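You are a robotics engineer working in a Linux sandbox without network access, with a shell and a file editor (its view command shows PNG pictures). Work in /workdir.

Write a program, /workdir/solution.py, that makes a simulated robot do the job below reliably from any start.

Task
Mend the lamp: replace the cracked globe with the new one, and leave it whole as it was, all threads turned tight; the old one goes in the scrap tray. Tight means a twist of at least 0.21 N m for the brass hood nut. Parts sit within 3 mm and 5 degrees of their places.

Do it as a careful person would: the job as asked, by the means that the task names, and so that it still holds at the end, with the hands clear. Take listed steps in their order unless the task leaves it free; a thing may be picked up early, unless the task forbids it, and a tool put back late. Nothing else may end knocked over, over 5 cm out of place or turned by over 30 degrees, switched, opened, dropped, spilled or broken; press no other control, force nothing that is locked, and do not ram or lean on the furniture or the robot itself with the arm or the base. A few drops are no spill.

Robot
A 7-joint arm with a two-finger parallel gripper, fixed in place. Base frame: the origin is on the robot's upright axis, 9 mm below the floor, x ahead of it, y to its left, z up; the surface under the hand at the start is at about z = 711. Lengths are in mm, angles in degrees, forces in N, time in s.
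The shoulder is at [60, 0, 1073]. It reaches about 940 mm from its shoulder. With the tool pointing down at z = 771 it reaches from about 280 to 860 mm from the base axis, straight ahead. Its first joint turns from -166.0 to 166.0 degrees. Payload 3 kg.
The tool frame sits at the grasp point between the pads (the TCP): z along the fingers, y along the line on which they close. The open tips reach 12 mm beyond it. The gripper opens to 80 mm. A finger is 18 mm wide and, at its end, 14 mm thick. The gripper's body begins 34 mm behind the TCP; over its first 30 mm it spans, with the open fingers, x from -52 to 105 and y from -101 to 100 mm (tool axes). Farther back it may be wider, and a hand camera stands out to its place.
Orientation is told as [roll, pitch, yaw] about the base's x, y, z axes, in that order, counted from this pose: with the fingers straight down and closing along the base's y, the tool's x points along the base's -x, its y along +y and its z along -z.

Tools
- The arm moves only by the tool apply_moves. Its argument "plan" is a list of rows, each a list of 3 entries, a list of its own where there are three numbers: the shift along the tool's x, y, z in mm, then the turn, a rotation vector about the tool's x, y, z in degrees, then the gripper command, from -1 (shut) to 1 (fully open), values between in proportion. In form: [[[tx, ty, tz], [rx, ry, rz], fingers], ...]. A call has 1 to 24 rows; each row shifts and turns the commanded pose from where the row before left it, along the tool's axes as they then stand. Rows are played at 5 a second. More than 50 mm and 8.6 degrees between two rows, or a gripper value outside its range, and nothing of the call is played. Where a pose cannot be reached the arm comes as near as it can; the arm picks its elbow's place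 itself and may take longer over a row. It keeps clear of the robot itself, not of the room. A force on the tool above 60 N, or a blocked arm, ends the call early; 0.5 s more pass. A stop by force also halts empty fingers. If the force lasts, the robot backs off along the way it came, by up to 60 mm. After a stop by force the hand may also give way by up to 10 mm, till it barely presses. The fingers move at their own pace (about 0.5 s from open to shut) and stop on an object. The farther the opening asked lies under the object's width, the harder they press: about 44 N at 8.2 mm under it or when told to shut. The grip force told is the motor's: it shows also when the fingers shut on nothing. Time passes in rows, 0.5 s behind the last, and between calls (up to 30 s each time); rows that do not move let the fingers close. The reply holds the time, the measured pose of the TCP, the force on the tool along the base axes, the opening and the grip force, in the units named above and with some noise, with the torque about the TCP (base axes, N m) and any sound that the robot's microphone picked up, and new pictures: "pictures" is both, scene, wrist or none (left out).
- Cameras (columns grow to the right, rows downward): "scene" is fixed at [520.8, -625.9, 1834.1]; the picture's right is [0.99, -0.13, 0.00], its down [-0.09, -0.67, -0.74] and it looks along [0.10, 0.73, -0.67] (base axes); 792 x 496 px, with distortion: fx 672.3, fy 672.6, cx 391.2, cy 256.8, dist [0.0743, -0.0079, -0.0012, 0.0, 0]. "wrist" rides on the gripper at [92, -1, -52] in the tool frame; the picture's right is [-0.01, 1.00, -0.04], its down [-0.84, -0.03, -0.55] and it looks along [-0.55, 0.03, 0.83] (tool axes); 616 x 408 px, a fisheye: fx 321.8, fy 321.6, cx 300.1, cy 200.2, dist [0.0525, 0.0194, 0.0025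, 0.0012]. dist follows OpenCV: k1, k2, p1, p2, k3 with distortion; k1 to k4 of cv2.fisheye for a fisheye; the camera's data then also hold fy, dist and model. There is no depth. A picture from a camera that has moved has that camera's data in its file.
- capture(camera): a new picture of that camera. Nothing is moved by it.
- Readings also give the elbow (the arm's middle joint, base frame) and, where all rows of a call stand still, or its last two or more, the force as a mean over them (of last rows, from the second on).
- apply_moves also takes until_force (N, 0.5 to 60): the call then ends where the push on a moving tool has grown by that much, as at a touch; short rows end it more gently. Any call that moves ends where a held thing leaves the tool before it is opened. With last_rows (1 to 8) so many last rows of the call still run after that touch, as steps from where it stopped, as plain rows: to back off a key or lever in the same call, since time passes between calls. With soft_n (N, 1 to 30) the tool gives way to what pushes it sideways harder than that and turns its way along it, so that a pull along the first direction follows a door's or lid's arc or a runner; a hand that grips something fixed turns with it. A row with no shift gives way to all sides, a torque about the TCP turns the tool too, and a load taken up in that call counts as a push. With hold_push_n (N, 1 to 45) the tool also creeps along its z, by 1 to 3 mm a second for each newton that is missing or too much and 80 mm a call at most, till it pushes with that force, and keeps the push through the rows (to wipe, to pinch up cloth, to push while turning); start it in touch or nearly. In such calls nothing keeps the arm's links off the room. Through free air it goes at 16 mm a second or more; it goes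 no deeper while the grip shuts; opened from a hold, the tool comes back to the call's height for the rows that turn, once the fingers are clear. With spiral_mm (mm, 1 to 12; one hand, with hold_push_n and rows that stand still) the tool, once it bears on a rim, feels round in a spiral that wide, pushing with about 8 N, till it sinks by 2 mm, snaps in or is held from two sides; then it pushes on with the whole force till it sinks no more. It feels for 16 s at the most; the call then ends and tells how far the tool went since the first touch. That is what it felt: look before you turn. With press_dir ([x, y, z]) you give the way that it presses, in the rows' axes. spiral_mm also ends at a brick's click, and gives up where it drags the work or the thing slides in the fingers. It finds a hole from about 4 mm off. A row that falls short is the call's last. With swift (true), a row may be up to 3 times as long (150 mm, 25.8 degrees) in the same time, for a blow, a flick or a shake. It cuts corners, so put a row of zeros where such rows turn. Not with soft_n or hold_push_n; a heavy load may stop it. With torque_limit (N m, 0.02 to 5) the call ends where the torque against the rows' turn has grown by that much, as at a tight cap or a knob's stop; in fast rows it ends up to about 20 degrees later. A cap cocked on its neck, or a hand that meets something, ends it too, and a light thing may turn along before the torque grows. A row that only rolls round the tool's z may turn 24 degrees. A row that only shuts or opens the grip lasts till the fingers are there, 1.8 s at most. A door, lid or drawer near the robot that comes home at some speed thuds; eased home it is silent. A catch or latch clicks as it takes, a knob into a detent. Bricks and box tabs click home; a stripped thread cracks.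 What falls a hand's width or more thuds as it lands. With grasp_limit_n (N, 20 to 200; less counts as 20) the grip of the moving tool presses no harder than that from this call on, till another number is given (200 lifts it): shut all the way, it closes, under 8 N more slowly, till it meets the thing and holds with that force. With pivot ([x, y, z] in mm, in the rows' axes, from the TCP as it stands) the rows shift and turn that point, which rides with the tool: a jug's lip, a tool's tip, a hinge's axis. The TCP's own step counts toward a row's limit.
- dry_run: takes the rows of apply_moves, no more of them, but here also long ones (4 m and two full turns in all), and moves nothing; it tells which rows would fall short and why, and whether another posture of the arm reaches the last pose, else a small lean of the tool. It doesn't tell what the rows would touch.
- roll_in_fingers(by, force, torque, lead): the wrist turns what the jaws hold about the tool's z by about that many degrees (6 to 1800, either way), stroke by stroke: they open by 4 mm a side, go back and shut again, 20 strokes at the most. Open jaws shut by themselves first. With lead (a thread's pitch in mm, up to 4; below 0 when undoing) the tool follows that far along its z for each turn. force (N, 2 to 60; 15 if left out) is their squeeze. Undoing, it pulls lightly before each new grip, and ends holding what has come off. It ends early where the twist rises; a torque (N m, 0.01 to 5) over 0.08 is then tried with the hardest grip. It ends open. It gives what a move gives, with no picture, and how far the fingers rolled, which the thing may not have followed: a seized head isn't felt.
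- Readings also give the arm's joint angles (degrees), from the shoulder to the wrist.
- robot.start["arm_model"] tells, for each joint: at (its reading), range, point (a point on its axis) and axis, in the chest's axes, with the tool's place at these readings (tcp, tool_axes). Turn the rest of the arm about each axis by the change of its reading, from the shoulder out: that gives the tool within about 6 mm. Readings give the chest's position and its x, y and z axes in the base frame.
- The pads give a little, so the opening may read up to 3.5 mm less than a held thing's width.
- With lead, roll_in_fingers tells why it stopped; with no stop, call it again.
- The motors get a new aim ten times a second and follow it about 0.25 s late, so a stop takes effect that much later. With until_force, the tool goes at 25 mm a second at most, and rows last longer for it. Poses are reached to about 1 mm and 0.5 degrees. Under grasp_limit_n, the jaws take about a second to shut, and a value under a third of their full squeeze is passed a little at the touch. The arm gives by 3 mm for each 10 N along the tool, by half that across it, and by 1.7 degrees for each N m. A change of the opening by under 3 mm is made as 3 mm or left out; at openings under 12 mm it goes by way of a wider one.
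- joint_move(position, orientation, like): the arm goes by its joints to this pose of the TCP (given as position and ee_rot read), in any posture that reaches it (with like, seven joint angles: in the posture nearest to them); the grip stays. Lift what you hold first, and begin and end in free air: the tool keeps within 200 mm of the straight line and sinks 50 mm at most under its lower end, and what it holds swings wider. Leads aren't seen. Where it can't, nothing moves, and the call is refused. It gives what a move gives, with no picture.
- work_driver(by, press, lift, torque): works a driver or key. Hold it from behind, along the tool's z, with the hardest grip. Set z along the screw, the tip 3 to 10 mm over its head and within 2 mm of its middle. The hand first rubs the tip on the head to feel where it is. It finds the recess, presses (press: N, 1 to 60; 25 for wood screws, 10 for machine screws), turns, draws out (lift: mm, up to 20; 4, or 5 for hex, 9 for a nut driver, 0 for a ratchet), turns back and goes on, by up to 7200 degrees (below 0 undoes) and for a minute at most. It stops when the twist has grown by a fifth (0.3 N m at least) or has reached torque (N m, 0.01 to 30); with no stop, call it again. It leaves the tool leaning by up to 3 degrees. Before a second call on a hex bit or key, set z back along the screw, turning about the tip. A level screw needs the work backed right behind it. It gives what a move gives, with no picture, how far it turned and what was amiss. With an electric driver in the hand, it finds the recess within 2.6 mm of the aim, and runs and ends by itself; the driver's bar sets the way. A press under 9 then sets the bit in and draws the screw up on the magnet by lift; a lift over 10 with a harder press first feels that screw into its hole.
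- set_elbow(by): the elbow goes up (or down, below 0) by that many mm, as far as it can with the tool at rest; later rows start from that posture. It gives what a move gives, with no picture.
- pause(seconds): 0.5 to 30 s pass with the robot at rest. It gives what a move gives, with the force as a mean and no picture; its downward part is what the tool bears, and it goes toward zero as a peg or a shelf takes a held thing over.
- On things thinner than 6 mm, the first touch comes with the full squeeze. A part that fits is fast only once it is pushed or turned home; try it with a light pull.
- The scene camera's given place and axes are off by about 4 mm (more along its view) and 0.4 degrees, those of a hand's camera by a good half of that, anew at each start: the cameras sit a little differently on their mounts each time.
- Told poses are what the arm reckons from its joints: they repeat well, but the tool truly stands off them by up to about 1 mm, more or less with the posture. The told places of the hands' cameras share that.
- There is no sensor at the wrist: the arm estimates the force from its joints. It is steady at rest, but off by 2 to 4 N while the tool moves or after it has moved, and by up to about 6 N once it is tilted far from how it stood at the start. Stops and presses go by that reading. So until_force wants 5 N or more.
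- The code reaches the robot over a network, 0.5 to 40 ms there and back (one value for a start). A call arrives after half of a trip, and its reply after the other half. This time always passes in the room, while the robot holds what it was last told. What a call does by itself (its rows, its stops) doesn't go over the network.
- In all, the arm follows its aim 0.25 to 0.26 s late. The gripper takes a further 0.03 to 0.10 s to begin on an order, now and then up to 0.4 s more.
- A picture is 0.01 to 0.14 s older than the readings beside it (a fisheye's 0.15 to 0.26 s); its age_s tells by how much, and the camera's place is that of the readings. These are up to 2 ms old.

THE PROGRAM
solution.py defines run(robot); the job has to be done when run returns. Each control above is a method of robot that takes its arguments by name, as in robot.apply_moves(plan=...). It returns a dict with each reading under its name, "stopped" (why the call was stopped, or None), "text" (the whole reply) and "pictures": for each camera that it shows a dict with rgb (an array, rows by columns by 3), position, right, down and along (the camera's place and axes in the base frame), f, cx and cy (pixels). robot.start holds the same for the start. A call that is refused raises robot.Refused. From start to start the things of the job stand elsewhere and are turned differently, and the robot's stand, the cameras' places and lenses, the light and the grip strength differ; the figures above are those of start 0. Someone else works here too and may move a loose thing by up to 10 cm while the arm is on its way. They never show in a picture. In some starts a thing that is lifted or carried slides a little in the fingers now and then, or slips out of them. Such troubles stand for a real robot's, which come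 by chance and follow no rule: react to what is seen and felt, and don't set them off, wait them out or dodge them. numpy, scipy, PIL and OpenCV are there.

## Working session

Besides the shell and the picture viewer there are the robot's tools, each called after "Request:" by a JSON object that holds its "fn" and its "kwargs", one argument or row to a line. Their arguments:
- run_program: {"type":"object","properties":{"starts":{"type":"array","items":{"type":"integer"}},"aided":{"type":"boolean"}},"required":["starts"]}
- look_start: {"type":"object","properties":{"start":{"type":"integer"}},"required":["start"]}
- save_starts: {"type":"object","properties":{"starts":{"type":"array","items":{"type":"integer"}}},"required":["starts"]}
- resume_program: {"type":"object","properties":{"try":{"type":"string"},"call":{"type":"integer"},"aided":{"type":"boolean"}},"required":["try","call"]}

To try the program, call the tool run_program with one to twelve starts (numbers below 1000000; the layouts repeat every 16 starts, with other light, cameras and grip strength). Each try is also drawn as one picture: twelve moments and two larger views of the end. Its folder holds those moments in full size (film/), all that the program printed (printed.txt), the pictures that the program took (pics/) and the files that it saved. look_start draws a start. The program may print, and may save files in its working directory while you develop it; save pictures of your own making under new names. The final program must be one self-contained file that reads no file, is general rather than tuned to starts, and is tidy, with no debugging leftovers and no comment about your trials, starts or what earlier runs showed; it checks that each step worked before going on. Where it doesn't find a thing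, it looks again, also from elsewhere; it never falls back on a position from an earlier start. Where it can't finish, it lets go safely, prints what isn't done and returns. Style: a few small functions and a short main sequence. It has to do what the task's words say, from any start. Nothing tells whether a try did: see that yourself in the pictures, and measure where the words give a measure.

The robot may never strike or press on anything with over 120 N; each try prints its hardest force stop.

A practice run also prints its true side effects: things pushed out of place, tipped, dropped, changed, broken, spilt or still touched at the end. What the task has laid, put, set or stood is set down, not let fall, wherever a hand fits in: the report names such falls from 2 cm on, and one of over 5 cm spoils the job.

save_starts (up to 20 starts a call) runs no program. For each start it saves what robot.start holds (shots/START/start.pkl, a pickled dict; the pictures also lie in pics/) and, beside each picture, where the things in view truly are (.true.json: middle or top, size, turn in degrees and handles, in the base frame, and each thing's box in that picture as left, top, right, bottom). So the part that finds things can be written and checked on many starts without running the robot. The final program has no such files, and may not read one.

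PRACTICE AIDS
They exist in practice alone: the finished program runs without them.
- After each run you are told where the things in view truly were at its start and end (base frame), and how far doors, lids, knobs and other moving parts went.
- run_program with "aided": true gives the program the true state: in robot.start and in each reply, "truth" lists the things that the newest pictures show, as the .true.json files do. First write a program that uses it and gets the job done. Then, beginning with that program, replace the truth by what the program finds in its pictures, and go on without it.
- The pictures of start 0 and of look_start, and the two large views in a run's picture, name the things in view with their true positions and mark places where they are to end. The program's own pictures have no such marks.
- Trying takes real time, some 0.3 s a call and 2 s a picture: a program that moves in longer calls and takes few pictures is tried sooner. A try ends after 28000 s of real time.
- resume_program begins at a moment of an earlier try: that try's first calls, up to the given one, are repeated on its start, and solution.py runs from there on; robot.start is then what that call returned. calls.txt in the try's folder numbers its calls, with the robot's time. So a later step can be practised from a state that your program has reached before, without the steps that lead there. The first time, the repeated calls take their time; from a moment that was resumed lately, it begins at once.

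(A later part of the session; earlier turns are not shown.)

View /workdir/pics/z.png

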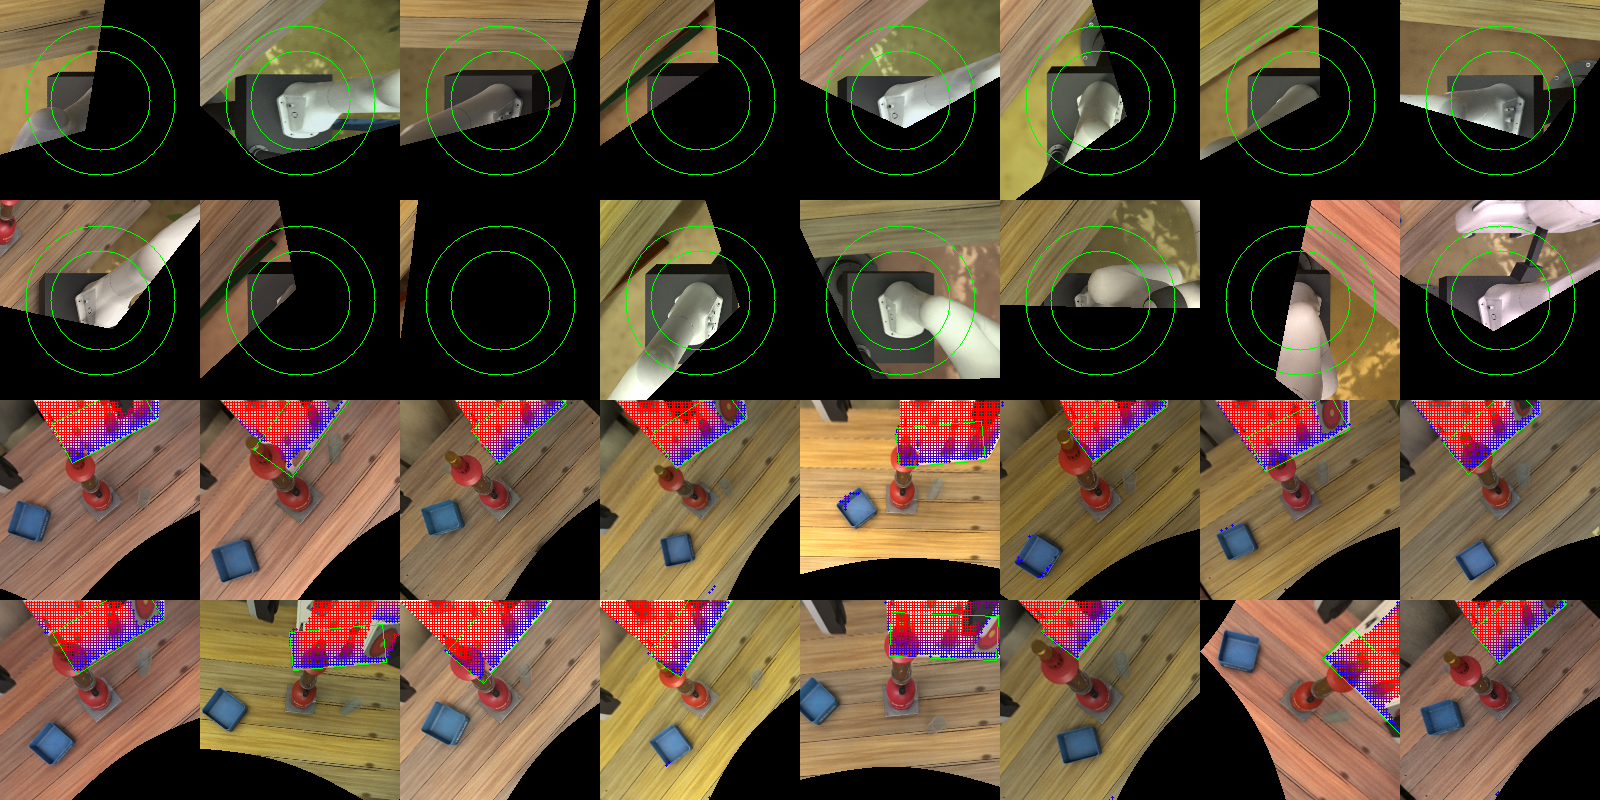

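```bash
cd /workdir; ls; ls dev runs; cat dev/p1.py
```

```text
dev
pics
runs
shots
solution.py
start0
dev:
aided.py
base.py
calib.pkl
data.py
lg.sh
logwrap.py
mont.py
p1.py
slides.py
t1.py
t10.py
t11.py
t12.py
t13.py
t14.py
t15.py
t2.py
t3.py
t4.py
t5.py
t6.py
t7.py
t8.py
t9.py
vis.py

runs:
002_start0
003_start0
004_start0
005_start0
006_start0
007_start1
007_start10
007_start5
007_start8
008_start10
008_start15
008_start2
008_start3
008_start5
008_start6
009_start1
009_start10
009_start16
009_start17
009_start18
009_start2
009_start23
009_start3
010_start10
011_start11
011_start12
011_start13
011_start14
011_start24
011_start4
011_start7
011_start9
012_start11
012_start12
012_start8
013_start11
013_start12
013_start8
"""Mend the camping lamp: swap its cracked globe for the new one and scrap the old one.

Units are mm, degrees, N and N m. The lamp's parts are round, so each is found by matching the outlines
of a few cylinders against the pictures. Heights are checked by touch.
"""
from dataclasses import dataclass

import cv2
import numpy as np
from scipy.spatial.transform import Rotation

UP = np.array([0.0, 0.0, 1.0])

# Hues as View.hue gives them.
RED, BRASS, BLUE, GLASS = (2.6, 0.1), (0.8, 1.2), (-1.0, -0.5), (-0.5, -0.1)

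# The lamp's proportions as cylinders (radius, foot, top) above the table; its width and height are measured.
TANK = [(53.4, 18.5, 62.3)]
GLOBE = [(26, 123, 196), (26, 196, 196)]
HOOD = [(39.7, 190, 192), (17, 204, 216.3)]
NUT = [(12.6, 220.7, 233)]


class Mishap(Exception):
    """A step did not work out."""


# ---------------------------------------------------------------- geometry

def unit(vector):
    return vector / (np.linalg.norm(vector, axis=-1, keepdims=True) + 1e-9)


def grid(*ranges):
    return np.stack(np.meshgrid(*ranges, indexing="ij"), -1).reshape(-1, len(ranges)).astype(float)


def at(point, z):
    return np.array([point[0], point[1], z])


def apart(a, b):
    """Horizontal distance."""
    return np.hypot(a[..., 0] - b[..., 0], a[..., 1] - b[..., 1])


def direction(heading, tilt=90.0):
    """The unit vector that is tilted from upright toward a heading."""
    heading, tilt = np.radians(np.broadcast_arrays(heading, tilt))
    return np.stack([np.cos(heading) * np.sin(tilt), np.sin(heading) * np.sin(tilt), np.cos(tilt)], -1)


def angle(a, b):
    return np.degrees(np.arccos(np.clip(a @ b, -1, 1)))


# ---------------------------------------------------------------- seeing

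class View:
    """A picture and its camera. hue holds two log colour ratios, which shade leaves alone."""

    def __init__(self, picture, shift=(0, 0, 0)):
        self.lens = picture
        self.axes = np.array([picture["right"], picture["down"], picture["along"]], float).T
        self.eye = picture["position"] + self.axes @ shift
        self.light = np.log(cv2.GaussianBlur(np.float32(picture["rgb"]), (0, 0), 0.7) + 10)
        self.hue = self.light @ np.float32([[2, 0], [-2, 1], [0, -1]])

    def project(self, points):
        lens = self.lens
        x, y, z = np.moveaxis(np.float32((points - self.eye) @ self.axes), -1, 0)
        side = np.sqrt(x * x + y * y) + 1e-6
        ray, terms = np.minimum(np.arctan2(side, z), 1.4), lens["dist"][:4]
        if lens["model"] != "fisheye":
            ray, terms = np.tan(np.minimum(ray, 0.9)), terms[:2]
        gain = ray * np.polyval(np.float32([*terms[::-1], 1]), ray * ray) / side
        return np.float32(np.stack([lens["cx"] + lens["f"] * gain * x, lens["cy"] + lens["fy"] * gain * y], -1))

    def read(self, image, points):
        """The image's values where a table of points appears; NaN outside the picture."""
        return cv2.remap(image, self.project(points), None, cv2.INTER_LINEAR, borderValue=(np.nan,) * 3)

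    def unlike(self, hue, points):
        return np.linalg.norm(self.read(self.hue, points) - np.float32(hue), axis=-1)

    def match(self, hue, shape, centre, axis, blur, samples=10):
        """For each pose, how clearly the hue begins at the shape's outline: from -1 to 1."""
        centre, axis, scores = np.reshape(centre, (-1, 1, 3)), np.reshape(axis, (-1, 1, 3)), []
        for radius, foot, top in shape:
            middle = centre + axis * (foot + top) / 2
            points, outward = outline(self.eye, middle, axis, radius, (top - foot) / 2, samples)
            band = blur + 1.3 * np.linalg.norm(middle - self.eye, axis=-1, keepdims=True) / self.lens["f"]
            step = self.unlike(hue, points + band * outward) - self.unlike(hue, points - band * outward) - 0.04
            scores.append(np.nan_to_num(step / (abs(step) + 0.3 / (1 + 3 * blur)), nan=-0.2).mean(1))
        return np.mean(scores, 0)


def outline(eye, centre, axis, radius, half, samples):
    """Points on a cylinder's outline as seen from the eye, and the way out of it at each."""
    along = np.sum((eye - centre) * axis, -1, keepdims=True)
    across = eye - centre - along * axis
    graze = np.arccos(np.minimum(1, radius / np.linalg.norm(across, axis=-1, keepdims=True)))
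    arc, side = (np.linspace(-1, 1, 2 * n + 1)[1::2, None] for n in (samples, samples // 2))
    ends = [np.where(end * along > half, np.pi + arc * (np.pi - graze), arc * graze) for end in (-1, 1)]
    turn = np.concatenate(ends + [graze + 0 * side, -graze + 0 * side], 1, dtype=np.float32)
    level = np.concatenate([0 * arc - 1, 0 * arc + 1, side, side])
    radial = np.cos(turn) * unit(across) + np.sin(turn) * np.cross(axis, unit(across))
    return centre + radius * radial + level * half * axis, unit(radial + np.trunc(level) * axis)


def refine(score, guess, spread, blur, rounds=14):
    """Cross-entropy search for the values with the best score; the blur shrinks as it closes in."""
    random, values, cover = np.random.default_rng(0), np.array(guess, float), np.diag(np.square(spread))
    for fade in np.linspace(1, 0, rounds) ** 2:
        trials = random.multivariate_normal(values, cover, 32 * len(values))
        best = trials[np.argsort(-score(trials, blur * fade))[:4 * len(values)]]
        cover = 0.3 * cover + 0.7 * (best - values).T @ (best - values) / len(best)
        values = best.mean(0)
    return values, score(values[None], 0)[0]


def scaled(shape, wide, tall, origin=0.0):
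    return [(radius * wide, (foot - origin) * tall, (top - origin) * tall) for radius, foot, top in shape]


def fit_lamp(views, guess, spread, blur):
    """Fit the lamp's foot (3 values), its width and height factors, and the camera's shift on its mount (3)."""
    def score(trials, blur):
        wide, tall = trials.T[3:5, :, None, None]
        return np.mean([view.match(hue, scaled(shape[:1], wide, tall), trials[:, :3] - trials[:, 5:] @ view.axes.T,
                                   UP, blur)
                        for view in views for hue, shape in ((RED, TANK), (RED, HOOD), (BRASS, NUT))], 0)
    return refine(score, guess, spread, blur, rounds=24)


@dataclass
class Part:
    name: str
    hue: tuple
    shape: list
    radius: float
    height: float
    seat: np.ndarray

    def depth(self, axis):
        """How far the part reaches below its centre."""
        return abs(axis[..., 2]) * self.height / 2 + np.hypot(axis[..., 0], axis[..., 1]) * self.radius

    def match(self, views, centre, axis, blur):
        """How sharply each pose fits."""
        return np.sort([view.match(self.hue, self.shape, centre, axis, blur) for view in views], 0)[-3:].mean(0)

    def shows(self, views, centre, axis, slack=0.12):
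        """How much of the main outline shows in each pose, in the views that hide it least."""
        scores = [view.match(self.hue, self.shape[:1], centre, axis, slack * self.radius, 6) for view in views]
        return np.sort(scores, 0)[-3:].mean(0)


def fit_resting(views, part, place, spread):
    """Fit a part that stands or lies near a place on a level surface: score, centre and axis."""
    def pose(trials):
        axis = direction(trials[..., 2], trials[..., 3])
        return np.stack([trials[..., 0], trials[..., 1], place[2] + part.depth(axis)], -1), axis
    fits = [refine(lambda trials, blur: part.match(views, *pose(trials), blur), [*place[:2], heading, tilt],
                   [spread, spread, 30, 0], 0.25 * part.radius)
            for heading, tilt in ((0, 0), (0, 90), (90, 90), (180, 90), (270, 90))]
    global LAST; LAST = np.array([[f[1], part.shows(views, *pose(f[0]))[0], part.shows(views, *pose(f[0]), 0.04)[0]] for f in fits])
    values, score = max(fits, key=lambda fit: fit[1])
    return part.shows(views, *pose(values))[0], *pose(values)


def scan_table(views, part, places):
    """The likeliest poses of a part among many places, best first."""
    score, fits = part.shows(views, places + UP * part.height / 2, UP, 0.35), []
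    for _ in range(5):
        place = places[score.argmax()]
        score[apart(places, place) < 3 * part.radius] = -1
        fits.append(fit_resting(views, part, place, 0.3 * part.radius))
    return sorted(fits, key=lambda fit: -fit[0])
```

```bash
cd /workdir; cat solution.py; echo ------; cat dev/logwrap.py; echo -----; cat dev/lg.sh
```

```text
import cv2
import numpy as np
from scipy.spatial.transform import Rotation

UP = np.array([0.0, 0.0, 1.0])
FINGERS_DOWN = np.diag([-1.0, 1.0, -1.0])
STILL = [[0, 0, 0], [0, 0, 0]]

class Trouble(Exception):
    pass

def heading(angle):
    return np.array([np.cos(np.radians(angle)), np.sin(np.radians(angle)), 0.0])

def tool_axes(yaw, lean=0.0):
    return Rotation.from_euler("yz", [-lean, yaw], degrees=True).as_matrix() @ FINGERS_DOWN

def near(angle, reference):
    return reference + (angle - reference + 180) % 360 - 180

def yaw_of(axes):
    return np.degrees(np.arctan2(-axes[0, 1], axes[1, 1]))

def at(p, z):
    return np.array([p[0], p[1], z])

class Arm:
    def __init__(self, robot):
        self.robot, self.reading, self.fingers = robot, robot.start, 1.0
        self.shoulder = np.add(robot.start["chest position"], robot.start["arm_model"]["point"][0])
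        self.aim, self.aim_axes = self.position, self.axes
    @property
    def position(self):
        return np.array(self.reading["position"], float)
    @property
    def axes(self):
        return Rotation.from_euler("xyz", self.reading["ee_rot"], degrees=True).as_matrix() @ FINGERS_DOWN
    def bearing(self, p):
        return np.degrees(np.arctan2(p[1] - self.shoulder[1], p[0] - self.shoulder[0]))
    def spare(self, p, axes):
        flange = p - 207 * axes[:, 2] - self.shoulder
        along = flange @ axes[:, 2]
        return 719 - np.hypot(along, np.sqrt(flange @ flange - along ** 2) - 88)
    def call(self, name, **kw):
        self.reading = getattr(self.robot, name)(**kw)
        if self.reading["stopped"] or "out of reach" in self.reading["text"]:
            self.aim, self.aim_axes = self.position, self.axes
        return self.reading["stopped"]
    def rows_to(self, position, axes, step):
        start, now = self.aim, self.aim_axes
        yaw = near(yaw_of(now), self.bearing(start) - self.reading["joint angles"][6])
        spin = near(yaw_of(axes), yaw) - yaw
        if abs(spin) > 5:
            spin = near(yaw_of(axes), self.bearing(position) + 45) - yaw
        tip = Rotation.from_matrix((Rotation.from_euler("z", spin, degrees=True).as_matrix() @ now).T @ axes).as_rotvec(degrees=True)
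        count = int(max(np.linalg.norm(position - start) / step, (abs(spin) + np.linalg.norm(tip)) / 8)) + 1
        poses = [Rotation.from_euler("z", spin * t, degrees=True) * Rotation.from_matrix(now) * Rotation.from_rotvec(tip * t, degrees=True) for t in np.linspace(0, 1, count + 1)]
        return [[a.inv().apply((position - start) / count).tolist(), (a.inv() * b).as_rotvec(degrees=True).tolist(), self.fingers] for a, b in zip(poses, poses[1:])]
    def move(self, position, axes=None, step=35.0, **options):
        axes = self.aim_axes if axes is None else axes
        rows = self.rows_to(position, axes, step)
        self.aim, self.aim_axes = position, axes
        for first in range(0, len(rows), 24):
            if self.call("apply_moves", plan=rows[first:first + 24], **options):
                break
        return self.reading["stopped"]
    def grip(self, width, force=25):
        self.fingers = float(np.clip(width / 40 - 1, -1, 1))
        self.call("apply_moves", plan=[STILL + [self.fingers]] * 3, grasp_limit_n=force)
        return self.reading["grip_width"]

def run(robot):
    arm = Arm(robot)
    T = {}
    def upd(r):
        for t in r['truth']:
            T[t['name']] = t
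    def look(tag, cam='wrist'):
        upd(robot.capture(camera=cam))
    def top(n):
        t = T[n]
        return at(t['centre'], t['foot_top_z'][1]) if 'centre' in t else np.array(t['top'])
    upd(robot.start)
    nut, hood, old = top('brass hood nut'), top('lamp hood'), top('cracked globe')
    tz = T['new globe']['foot_top_z'][0]; sz = (nut[2] - tz) / 233.5; gh = 73 * sz
    az = arm.bearing(nut); out, side = heading(az), heading(az + 90); A = tool_axes(az)
    safe = tz + 228 * sz + 45
    def travel(p, axes, z):
        arm.move(at(arm.position, max(z, arm.position[2])))
        arm.move(at(p, max(z, p[2])), axes)
        if p[2] < z: arm.move(p, axes)
    arm.move(at(nut, tz + 380) - 100 * out, A); arm.move(nut + 45 * UP, A); look('lamp')
    def roll(by, **kw):
        n = int(abs(by) / 20) + 1
        arm.aim_axes = arm.aim_axes @ Rotation.from_euler('z', by, degrees=True).as_matrix()
        return arm.call('apply_moves', plan=[[[0, 0, 0], [0, 0, by / n], arm.fingers]] * n, **kw)
    def roll_to(d): roll(near(yaw_of(arm.aim_axes), az + 45) - az - d)
    z = hood[2] + 14.5; W = 40
    arm.grip(W, 200); arm.move(at(nut, z), step=10)
    for k in range(14):
        roll_to(-60); arm.grip(0, 200)
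        roll(-200); z += 200 / 360
        arm.move(at(nut, z + 3.5), step=2)
        if arm.position[2] > z + 2.2:
            arm.move(at(nut, z + 6), step=2)
            if arm.position[2] > z + 4.7: break
        arm.move(at(nut, z)); arm.grip(W, 200)
    arm.move(at(nut, z + 30), step=5); roll_to(0); look('off')
    print('strokes', k + 1)
    roll_to(140); arm.move(at(nut, z + 15) + 1.5 * side); arm.move(at(nut, z - 4) + 1.5 * side, step=1.5, until_force=7); look('on')
    arm.move(at(nut, z - 2), step=1)
    for k in range(14):
        roll_to(140); arm.grip(0, 20)
        if roll(200, torque_limit=0.4): break
        z = max(z - 200 / 360, hood[2] + 14.5)
        if k < 2: arm.move(at(nut, z + 3.5), step=2)
        arm.move(at(nut, z)); arm.grip(W, 200)
    arm.grip(W, 200); arm.move(nut + 50 * UP)


# ---- development only: logs every call, and keeps pictures with the truth ----
import pickle as _pickle, sys as _sys, time as _time
class _Log:
    def __init__(s, robot):
        s._r = robot; s.start = robot.start; s.Refused = robot.Refused; s.pics = []; s.n = 0; s.last = {}; s.lines = []
        s._keep(robot.start, 'start')
    def _keep(s, r, where):
        for c, p in (r.get('pictures') or {}).items():
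            q = dict(p); q['png'] = cv2.imencode('.png', q.pop('rgb'))[1]
            s.pics.append(dict(pic=q, cam=c, n=s.n, where=where, truth=r.get('truth'), reading={k: r.get(k) for k in ('position', 'ee_rot', 'grip_width', 'grasp_force')}))
        out = ''
        for t in r.get('truth') or []:
            k = t['name'] + ('' if 'centre' in t else ' top'); v = ([int(x) for x in t.get('centre', t.get('top'))], int(t['yaw']), t.get('tilt'))
            if s.last.get(k) != v: out += f' |{k} {v}'
            s.last[k] = v
        return out
    def __getattr__(s, name):
        def f(**kw):
            fr = _sys._getframe(1); st = []
            while fr and len(st) < 8 and fr.f_code.co_name != 'run':
                st.append(fr.f_code.co_name + (':' + fr.f_locals['tag'] if 'tag' in fr.f_locals else '')); fr = fr.f_back
            where = '>'.join(x for x in st[::-1] if x not in ('call',))
            r = getattr(s._r, name)(**kw); s.n += 1
            tr = s._keep(r, where)
            skip = ('time', 'position', 'ee_rot', 'ft_force', 'wrist_torque', 'grip_width', 'grasp_force', 'joint', 'elbow', 'chest', 'mean force')
            extra = [l[:150].split('; the commanded')[0].replace('the force on the tool changed by as much as was asked', 'touch') for l in r['text'].split('\n') if not l.startswith(skip)]
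            opts = {k: v for k, v in kw.items() if k != 'plan'}
            if name == 'capture': s.lines.append(f"#{s.n} {where} pic{len(s.pics) - 1}{tr}")
            else: s.lines.append(f"#{s.n} {where} {opts or ''} t{r.get('time')} p{r.get('position')} {r.get('ee_rot')} F{r.get('ft_force')} Tz{(r.get('wrist_torque') or [0])[-1]} w{r.get('grip_width')}/{r.get('grasp_force')} {extra or ''} q{[int(q) for q in r.get('joint angles', [])]}{tr}")
            return r
        return f
_run = run
_print = print
def run(robot):
    global print
    log = _Log(robot); t0 = _time.time()
    def print(*a):
        log.lines.append('>> ' + ' '.join(str(x) for x in a))
    try:
        _run(log)
    finally:
        open('log.txt', 'w').write('\n'.join(log.lines) + '\n')
        _pickle.dump(log.pics, open('pics.pkl', 'wb'))
        _print([l for l in log.lines if l.startswith('>>')][-1:], 'real', round(_time.time() - t0))
------


# ---- development only: logs every call, and keeps pictures with the truth ----
import pickle as _pickle, sys as _sys, time as _time
class _Log:
    def __init__(s, robot):
        s._r = robot; s.start = robot.start; s.Refused = robot.Refused; s.pics = []; s.n = 0; s.last = {}; s.lines = []
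        s._keep(robot.start, 'start')
    def _keep(s, r, where):
        for c, p in (r.get('pictures') or {}).items():
            q = dict(p); q['png'] = cv2.imencode('.png', q.pop('rgb'))[1]
            s.pics.append(dict(pic=q, cam=c, n=s.n, where=where, truth=r.get('truth'), reading={k: r.get(k) for k in ('position', 'ee_rot', 'grip_width', 'grasp_force')}))
        out = ''
        for t in r.get('truth') or []:
            k = t['name'] + ('' if 'centre' in t else ' top'); v = ([int(x) for x in t.get('centre', t.get('top'))], int(t['yaw']), t.get('tilt'))
            if s.last.get(k) != v: out += f' |{k} {v}'
            s.last[k] = v
        return out
    def __getattr__(s, name):
        def f(**kw):
            fr = _sys._getframe(1); st = []
            while fr and len(st) < 8 and fr.f_code.co_name != 'run':
                st.append(fr.f_code.co_name + (':' + fr.f_locals['tag'] if 'tag' in fr.f_locals else '')); fr = fr.f_back
            where = '>'.join(x for x in st[::-1] if x not in ('call',))
            r = getattr(s._r, name)(**kw); s.n += 1
            tr = s._keep(r, where)
            skip = ('time', 'position', 'ee_rot', 'ft_force', 'wrist_torque', 'grip_width', 'grasp_force', 'joint', 'elbow', 'chest', 'mean force')
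            extra = [l[:150].split('; the commanded')[0].replace('the force on the tool changed by as much as was asked', 'touch') for l in r['text'].split('\n') if not l.startswith(skip)]
            opts = {k: v for k, v in kw.items() if k != 'plan'}
            if name == 'capture': s.lines.append(f"#{s.n} {where} pic{len(s.pics) - 1}{tr}")
            else: s.lines.append(f"#{s.n} {where} {opts or ''} t{r.get('time')} p{r.get('position')} {r.get('ee_rot')} F{r.get('ft_force')} Tz{(r.get('wrist_torque') or [0])[-1]} w{r.get('grip_width')}/{r.get('grasp_force')} {extra or ''} q{[int(q) for q in r.get('joint angles', [])]}{tr}")
            return r
        return f
_run = run
_print = print
def run(robot):
    global print
    log = _Log(robot); t0 = _time.time()
    def print(*a):
        log.lines.append('>> ' + ' '.join(str(x) for x in a))
    try:
        _run(log)
    finally:
        open('log.txt', 'w').write('\n'.join(log.lines) + '\n')
        _pickle.dump(log.pics, open('pics.pkl', 'wb'))
        _print([l for l in log.lines if l.startswith('>>')][-1:], 'real', round(_time.time() - t0))
-----
#!/bin/bash
# lg.sh run from to
awk -v a=$2 -v b=$3 '/^#/{n=substr($1,2)+0} n>=a && n<=b' /workdir/runs/$1/log.txt | sed -e "s/{'grasp_limit_n': \([0-9]*\)}/g\1/; s/{'until_force': \([0-9.]*\)}/uf\1/; s/ t[0-9.]* p/ /; s/stopped in row/row/; s/, /,/g; s/brass hood //; s/lamp hood/hood/" | cut -c1-${4:-230}
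```

```bash
cd /workdir/dev; cat vis.py | head -220; echo ------; cat t14.py; echo -----; cat t15.py; echo ----; cat t9.py; echo; echo ----; cat data.py
```

```text
from dataclasses import dataclass

import cv2
import numpy as np
from scipy.spatial.transform import Rotation

UP = np.array([0.0, 0.0, 1.0])
RED, BRASS, BLUE, GLASS = (2.6, 0.1), (0.8, 1.2), (-1.0, -0.5), (-0.3, -0.1)


def unit(v):
    return v / (np.linalg.norm(v, axis=-1, keepdims=True) + 1e-9)


def grid(*ranges):
    return np.stack(np.meshgrid(*ranges, indexing="ij"), -1).reshape(-1, len(ranges)).astype(float)


class View:
    """A picture with its camera; hue holds two log colour ratios, which shade does not change."""

    def __init__(self, picture, shift=(0, 0, 0)):
        self.lens = picture
        self.axes = np.array([picture["right"], picture["down"], picture["along"]], float).T
        self.eye = picture["position"] + self.axes @ shift
        self.rgb = cv2.GaussianBlur(picture["rgb"].astype(np.float32), (0, 0), 0.7)
        self.hue = np.log(self.rgb + 10) @ np.float32([[2, 0], [-2, 1], [0, -1]])

    def project(self, points):
        lens = self.lens
        x, y, z = np.moveaxis(np.float32((points - self.eye) @ self.axes), -1, 0)
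        side = np.sqrt(x * x + y * y) + 1e-6
        ray, terms = np.minimum(np.arctan2(side, z), 1.4), lens["dist"][:4]
        if lens["model"] != "fisheye":
            ray, terms = np.tan(np.minimum(ray, 0.9)), terms[:2]
        gain = ray * np.polyval(np.float32([*terms[::-1], 1]), ray * ray) / side
        return np.float32(np.stack([lens["cx"] + lens["f"] * gain * x, lens["cy"] + lens["fy"] * gain * y], -1))

    def read(self, image, points):
        return cv2.remap(image, self.project(points), None, cv2.INTER_LINEAR, borderValue=(np.nan,) * 3)

    def unlike(self, hue, points):
        return np.linalg.norm(self.read(self.hue, points) - np.float32(hue), axis=-1)


def outline(eye, centre, axis, radius, half, n):
    t = np.linspace(-1, 1, 2 * n + 1)[1::2, None]
    along = np.sum((eye - centre) * axis, -1, keepdims=True)
    across = eye - centre - along * axis
    u = unit(across); v = np.cross(axis, u)
    graze = np.arccos(np.minimum(1, radius / np.linalg.norm(across, axis=-1, keepdims=True)))
    ends = [np.where(e * along > half, np.pi + t * (np.pi - graze), t * graze) for e in (-1, 1)]
    s = (t[::2] + t[1::2]) / 2
    angle = np.concatenate(ends + [graze + 0 * s, -graze + 0 * s], 1).astype(np.float32)
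    level = np.concatenate([0 * t - 1, 0 * t + 1, s, s])
    radial = np.cos(angle) * u + np.sin(angle) * v
    points = centre + radius * radial + level * half * axis
    out = radial + np.trunc(level) * axis
    return points, unit(out)


def match(view, shape, pose, blur, n=10):
    """pose rows: x y z, tilt x, tilt y, width, height, shift x y z"""
    foot, scale, shift = pose[:, None, :3], pose[:, None, 5:7], pose[:, None, 7:]
    axis = Rotation.from_rotvec(pose[:, [3, 4, 4]] * [1, 1, 0], degrees=True).apply(UP)[:, None]
    foot = foot - shift @ view.axes.T
    band = blur + 1.3 * np.linalg.norm(foot + shape[-1][3] * UP - view.eye, axis=-1, keepdims=True) / view.lens["f"]
    scores = []
    for hue, radius, low, high, k in shape:
        centre = foot + axis * scale[..., 1:] * (low + high) / 2
        band = blur + 1.3 * np.linalg.norm(centre - view.eye, axis=-1, keepdims=True) / view.lens["f"]
        points, out = outline(view.eye, centre, axis, radius * scale[..., :1], scale[..., 1:] * (high - low) / 2, n)
        step = view.unlike(hue, points + band * out) - view.unlike(hue, points - band * out)
        scores.append(np.nan_to_num(step / (abs(step) + k)).mean(1))
    return np.mean(scores, 0)


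def refine(views, shape, pose, spread, blur, rounds=16, count=150):
    random = np.random.default_rng(0)
    pose, cover = np.array(pose, float), np.diag(np.square(spread, dtype=float))
    for b in blur * np.linspace(1, 0, rounds) ** 2:
        trial = random.multivariate_normal(pose, cover, count)
        score = np.mean([match(view, shape, trial, b) for view in views], 0)
        best = trial[np.argsort(-score)[:count // 8]]
        cover = 0.3 * cover + 0.7 * (best - pose).T @ (best - pose) / len(best)
        pose = best.mean(0)
    return pose, np.array([match(view, shape, pose[None], 0)[0] for view in views])

LAMP = [(RED, 54, 14, 62, .5), (RED, 40, 190, 193, .5), (BRASS, 13, 219.5, 233, .3)]

def guess_lamp(views, hand):
    spots = grid(np.arange(-300, 950, 20), np.arange(-900, 901, 20), hand[2] - np.arange(280, 650, 20))
    spots = spots[abs(np.hypot(spots[:, 0], spots[:, 1]) - 650) < 320]
    score = np.zeros(len(spots))
    for view in views:
        red = np.float32(np.clip(view.hue[..., 0] - 0.9, 0, 0.6) / 0.6)
        for a in range(0, len(spots), 30000):
            s = spots[a:a + 30000]
            side = unit(np.cross(s - view.eye, UP))[:, None]
            probe = np.array([[-35, 45, 1], [35, 45, 1], [0, 35, 1], [-22, 197, 1], [22, 197, 1], [-80, 45, -1], [80, 45, -1], [-60, 197, -1], [60, 197, -1]], float)
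            score[a:a + 30000] += np.nan_to_num(view.read(red, s[:, None] + probe[:, :1] * side + probe[:, 1:2] * UP)) @ probe[:, 2]
    best = spots[score >= score.max() - 0.3]
    return np.median(best, 0), score.max(), np.ptp(best, axis=0)
------
from t9 import *
import dataclasses
O=pickle.load(open('/tmp/O.pkl','rb'))
def match(self, hue, shape, centre, axis, blur, samples=10):
    centre, axis, scores = np.reshape(centre, (-1, 1, 3)), np.reshape(axis, (-1, 1, 3)), []
    for radius, foot, top in shape:
        middle = centre + axis * (foot + top) / 2
        points, outward = outline(self.eye, middle, axis, radius, (top - foot) / 2, samples)
        band = blur + 1.3 * np.linalg.norm(middle - self.eye, axis=-1, keepdims=True) / self.lens["f"]
        ch = self.read(self.c3, points - band * outward) - self.read(self.c3, points + band * outward)
        ch = np.nan_to_num(ch)
        way = unit((ch/(np.linalg.norm(ch,axis=-1,keepdims=True)+.05)).mean(1, keepdims=True))
        step = (ch*way).sum(-1) - 0.04
        scores.append((step / (abs(step) + 0.3 / (1 + 3 * blur))).mean(1))
    return np.mean(scores, 0)
View.match=match
for wb in (0.05,0.12):
    print(wb)
    for r in RUNS[8:]:
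        X=[o for o in O if o[0]==r and o[2]!='over old']
        if not X: continue
        for o in X: o[3].c3=o[3].light@np.float32([[2,0,wb],[-2,1,wb],[0,-1,wb]])
        _,_,_,_,part,c,tilt,p=X[-1]
        if c[2]<p[2]: continue
        V=[o[3] for o in X]
        places=p[:3]+grid(np.arange(-650,500,9),np.arange(-500,500,9),[0]); places=places[(apart(places,p)>75)&(apart(places,np.array([60,0]))<950)]
        f=scan_table(V,part,places)
        print(r,tilt,len(V),[(int(apart(x[1],c)),round(float(x[0]),2)) for x in f],end=' | ')
        s,cc,a=fit_resting(V[-2:],part,at(c+3,p[2]),8); print(cc-c,int(angle(a,UP)),round(s,2))
-----
from t9 import *
ims=[]
for n in range(16):
    s,T=data.shot(n); v=View(s['pictures']['scene']); sh=np.add(s['chest position'],s['arm_model']['point'][0])
    g=grid(np.arange(400,-400,-4),np.arange(400,-400,-4),[-333]).reshape(200,200,3)+sh
    im=np.nan_to_num(v.read(np.float32(v.lens['rgb']),g)).astype(np.uint8)
    for R in (200,300): cv2.circle(im,(100,100),R//4,(0,255,0),1)
    ims.append(im)
S=pickle.load(open('/tmp/S.pkl','rb'))
def card_columns(views, places, inward):
    lines = places[:, None] + np.arange(0, 130, 10)[:, None] * inward
    votes = []
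    for view in views:
        blue = view.light[..., 2]
        paper = (blue > np.median(blue) + 0.35) & (np.linalg.norm(view.hue, axis=-1) < 0.45)
        paper = cv2.morphologyEx(np.float32(paper), cv2.MORPH_OPEN, np.ones((2, 2)))
        votes.append(view.read(cv2.morphologyEx(paper, cv2.MORPH_CLOSE, np.ones((35, 35))), lines) > 0.5)
    card = np.sum(votes, 0) >= 2
    return np.column_stack([places[:, :2], np.full(len(places), 7), places[:, 2] + 23 * card.sum(1)])[card[:, 0]]
for r,(V,p,P,T) in S.items():
    places=p[:3]+grid(np.arange(-450,450,12),np.arange(-450,450,12),[0]); places=places[(apart(places,p)>120)]
    C=card_columns(V[:3],places,unit(at([60,0],p[2])-p[:3]))
    g=grid(np.arange(450,-450,-4.5),np.arange(450,-450,-4.5),[0]).reshape(200,200,3)+p[:3]
    im=np.nan_to_num(V[0].read(np.float32(V[0].lens['rgb']),g)).astype(np.uint8)
    f=lambda q:(int((450-q[1]+p[1])/4.5),int((450-q[0]+p[0])/4.5))
    for c in C: h=(c[3]-p[2])/300; cv2.circle(im,f(c),1,(int(255*h),0,int(255*(1-h))),-1)
    L=[e['T']['leaflet'] for e in load(r) if 'leaflet' in e['T']]
    if L:
        L=L[0]; u,w=direction(L['yaw']),direction(L['yaw']+90)
        cv2.polylines(im,[np.array([f(L['centre']+a*u*L['size'][0]/2+b*w*L['size'][1]/2) for a,b in ((1,1),(1,-1),(-1,-1),(-1,1))])],True,(0,255,0)); print(L['size'],L['foot_top_z'],end='; ')
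    ims.append(im)
data.grid(ims,8)
----
import sys,time,pickle; sys.path.insert(0,'dev')
import data; from data import load,RUNS,lamp_truth; import p1; from p1 import *
np.set_printoptions(precision=2,suppress=True,linewidth=200)
def setup(r):
    d=load(r); base,sxy,sz=lamp_truth(d)
    p,q=fit_lamp([View(e['pic']) for e in d[7:11]],[*base,sxy,sz,0,0,0],[3,3,0,.02,0,2,2,2],4)
    for e in d: e['v']=View(e['pic'],p[5:] if e['cam']=='wrist' else (0,0,0))
    def part(name,hue,shape,foot,top,probe):
        mid=(foot+top)/2
        if hue is None:
            vals=[]
            for e in d[7:11]+d[2:3]:
                v=e['v']; h=np.degrees(np.arctan2(*(v.eye-p[:3])[1::-1]))
                vals.append(v.read(v.hue,(p[:3]+direction(h+np.linspace(-50,50,21))*probe[0]*p[3]+UP*probe[1]*p[4])[None])[0])
            hue=np.nanmedian(np.concatenate(vals),0)
        return Part(name,hue,scaled(shape,p[3],p[4],mid),shape[0][0]*p[3],(top-foot)*p[4],p[:3]+UP*mid*p[4])
    P=[part('new globe',GLASS,GLOBE,123,196,0),part('cracked globe',None,GLOBE,123,196,(26,145)),part('lamp hood',RED,HOOD,190,216.3,(30,196)),part('brass hood nut',None,NUT,216.3,233.5,(12.6,226))]
    return d,p,{x.name:x for x in P},base
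if __name__=='__main__':
  for r in RUNS:
    d,p,P,base=setup(r); t=time.time(); part=P['new globe']
    places=p[:3]+grid(np.arange(-500,500,7),np.arange(-500,500,7),[0]); places=places[(apart(places,p)>75)&(apart(places,np.array([60,0]))<950)]
    f=scan_table([e['v'] for e in d[2:6]],part,places); T=[e['T']['new globe'] for e in d[:6] if 'new globe' in e['T']][-1]
    print(r,f[0][1]-T['centre'],f[0][2][2].round(),np.array([x[0] for x in f[:4]]),round(time.time()-t,1),P['cracked globe'].hue,P['brass hood nut'].hue,np.median(d[2]['v'].hue[50:200,100:500],(0,1)))

----
import pickle, glob, json, cv2, numpy as np, os
def load(run):
    out = []
    for e in pickle.load(open(f'/workdir/runs/{run}/pics.pkl', 'rb')):
        p = dict(e['pic']); p['rgb'] = cv2.imdecode(p.pop('png'), 1); e = dict(e); e['pic'] = p
        e['T'] = {t['name']: t for t in (e['truth'] or []) }
        out.append(e)
    return out
def shot(n):
    s = pickle.load(open(f'/workdir/shots/{n}/start.pkl', 'rb'))
    T = {}
    for f in sorted(glob.glob(f'/workdir/shots/{n}/pics/*.true.json')):
        j = json.load(open(f))
        for t in (j if isinstance(j, list) else j.get('things', j)): T[t['name']] = t
    return s, T
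def save(name, rgb):
    cv2.imwrite(f'/workdir/pics/{name}.png', rgb[..., ::-1] if rgb.ndim == 3 else rgb)
def grid(ims, cols, name='z', scale=1.0):
    ims = [np.dstack([i] * 3) if i.ndim == 2 else i for i in ims]
    h = max(i.shape[0] for i in ims); w = max(i.shape[1] for i in ims)
    ims = [cv2.copyMakeBorder(np.ascontiguousarray(i), 0, h - i.shape[0], 0, w - i.shape[1], cv2.BORDER_CONSTANT) for i in ims]
    while len(ims) % cols: ims.append(np.zeros_like(ims[0]))
    g = np.vstack([np.hstack(ims[k:k + cols]) for k in range(0, len(ims), cols)])
    if scale != 1: g = cv2.resize(g, None, fx=scale, fy=scale, interpolation=cv2.INTER_AREA if scale < 1 else cv2.INTER_CUBIC)
    save(name, g)
RUNS=['007_start1','007_start5','007_start8','007_start10','008_start2','008_start3','008_start6','008_start15']+[f'011_start{r}' for r in (4,7,9,11,12,13,14,24)]
def lamp_truth(d):
    T = {}
    for e in d[:6][::-1]: T.update(e['T'])
    return lamp_of(T)
def lamp_of(T):
    tz = T['new globe']['foot_top_z'][0] if 'new globe' in T else None
    z = T['cracked globe']['foot_top_z'] + T['lamp hood']['foot_top_z'] + T['brass hood nut']['foot_top_z'][1:]
    h = [123, 196, 190, 216.3, 233.5]
    if tz is not None: z.append(tz); h.append(0)
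    sz, tz = np.polyfit(h, z, 1)
    return np.array([*T['lamp hood']['centre'][:2], tz]), T['lamp hood']['size'][0] / 80, sz
```

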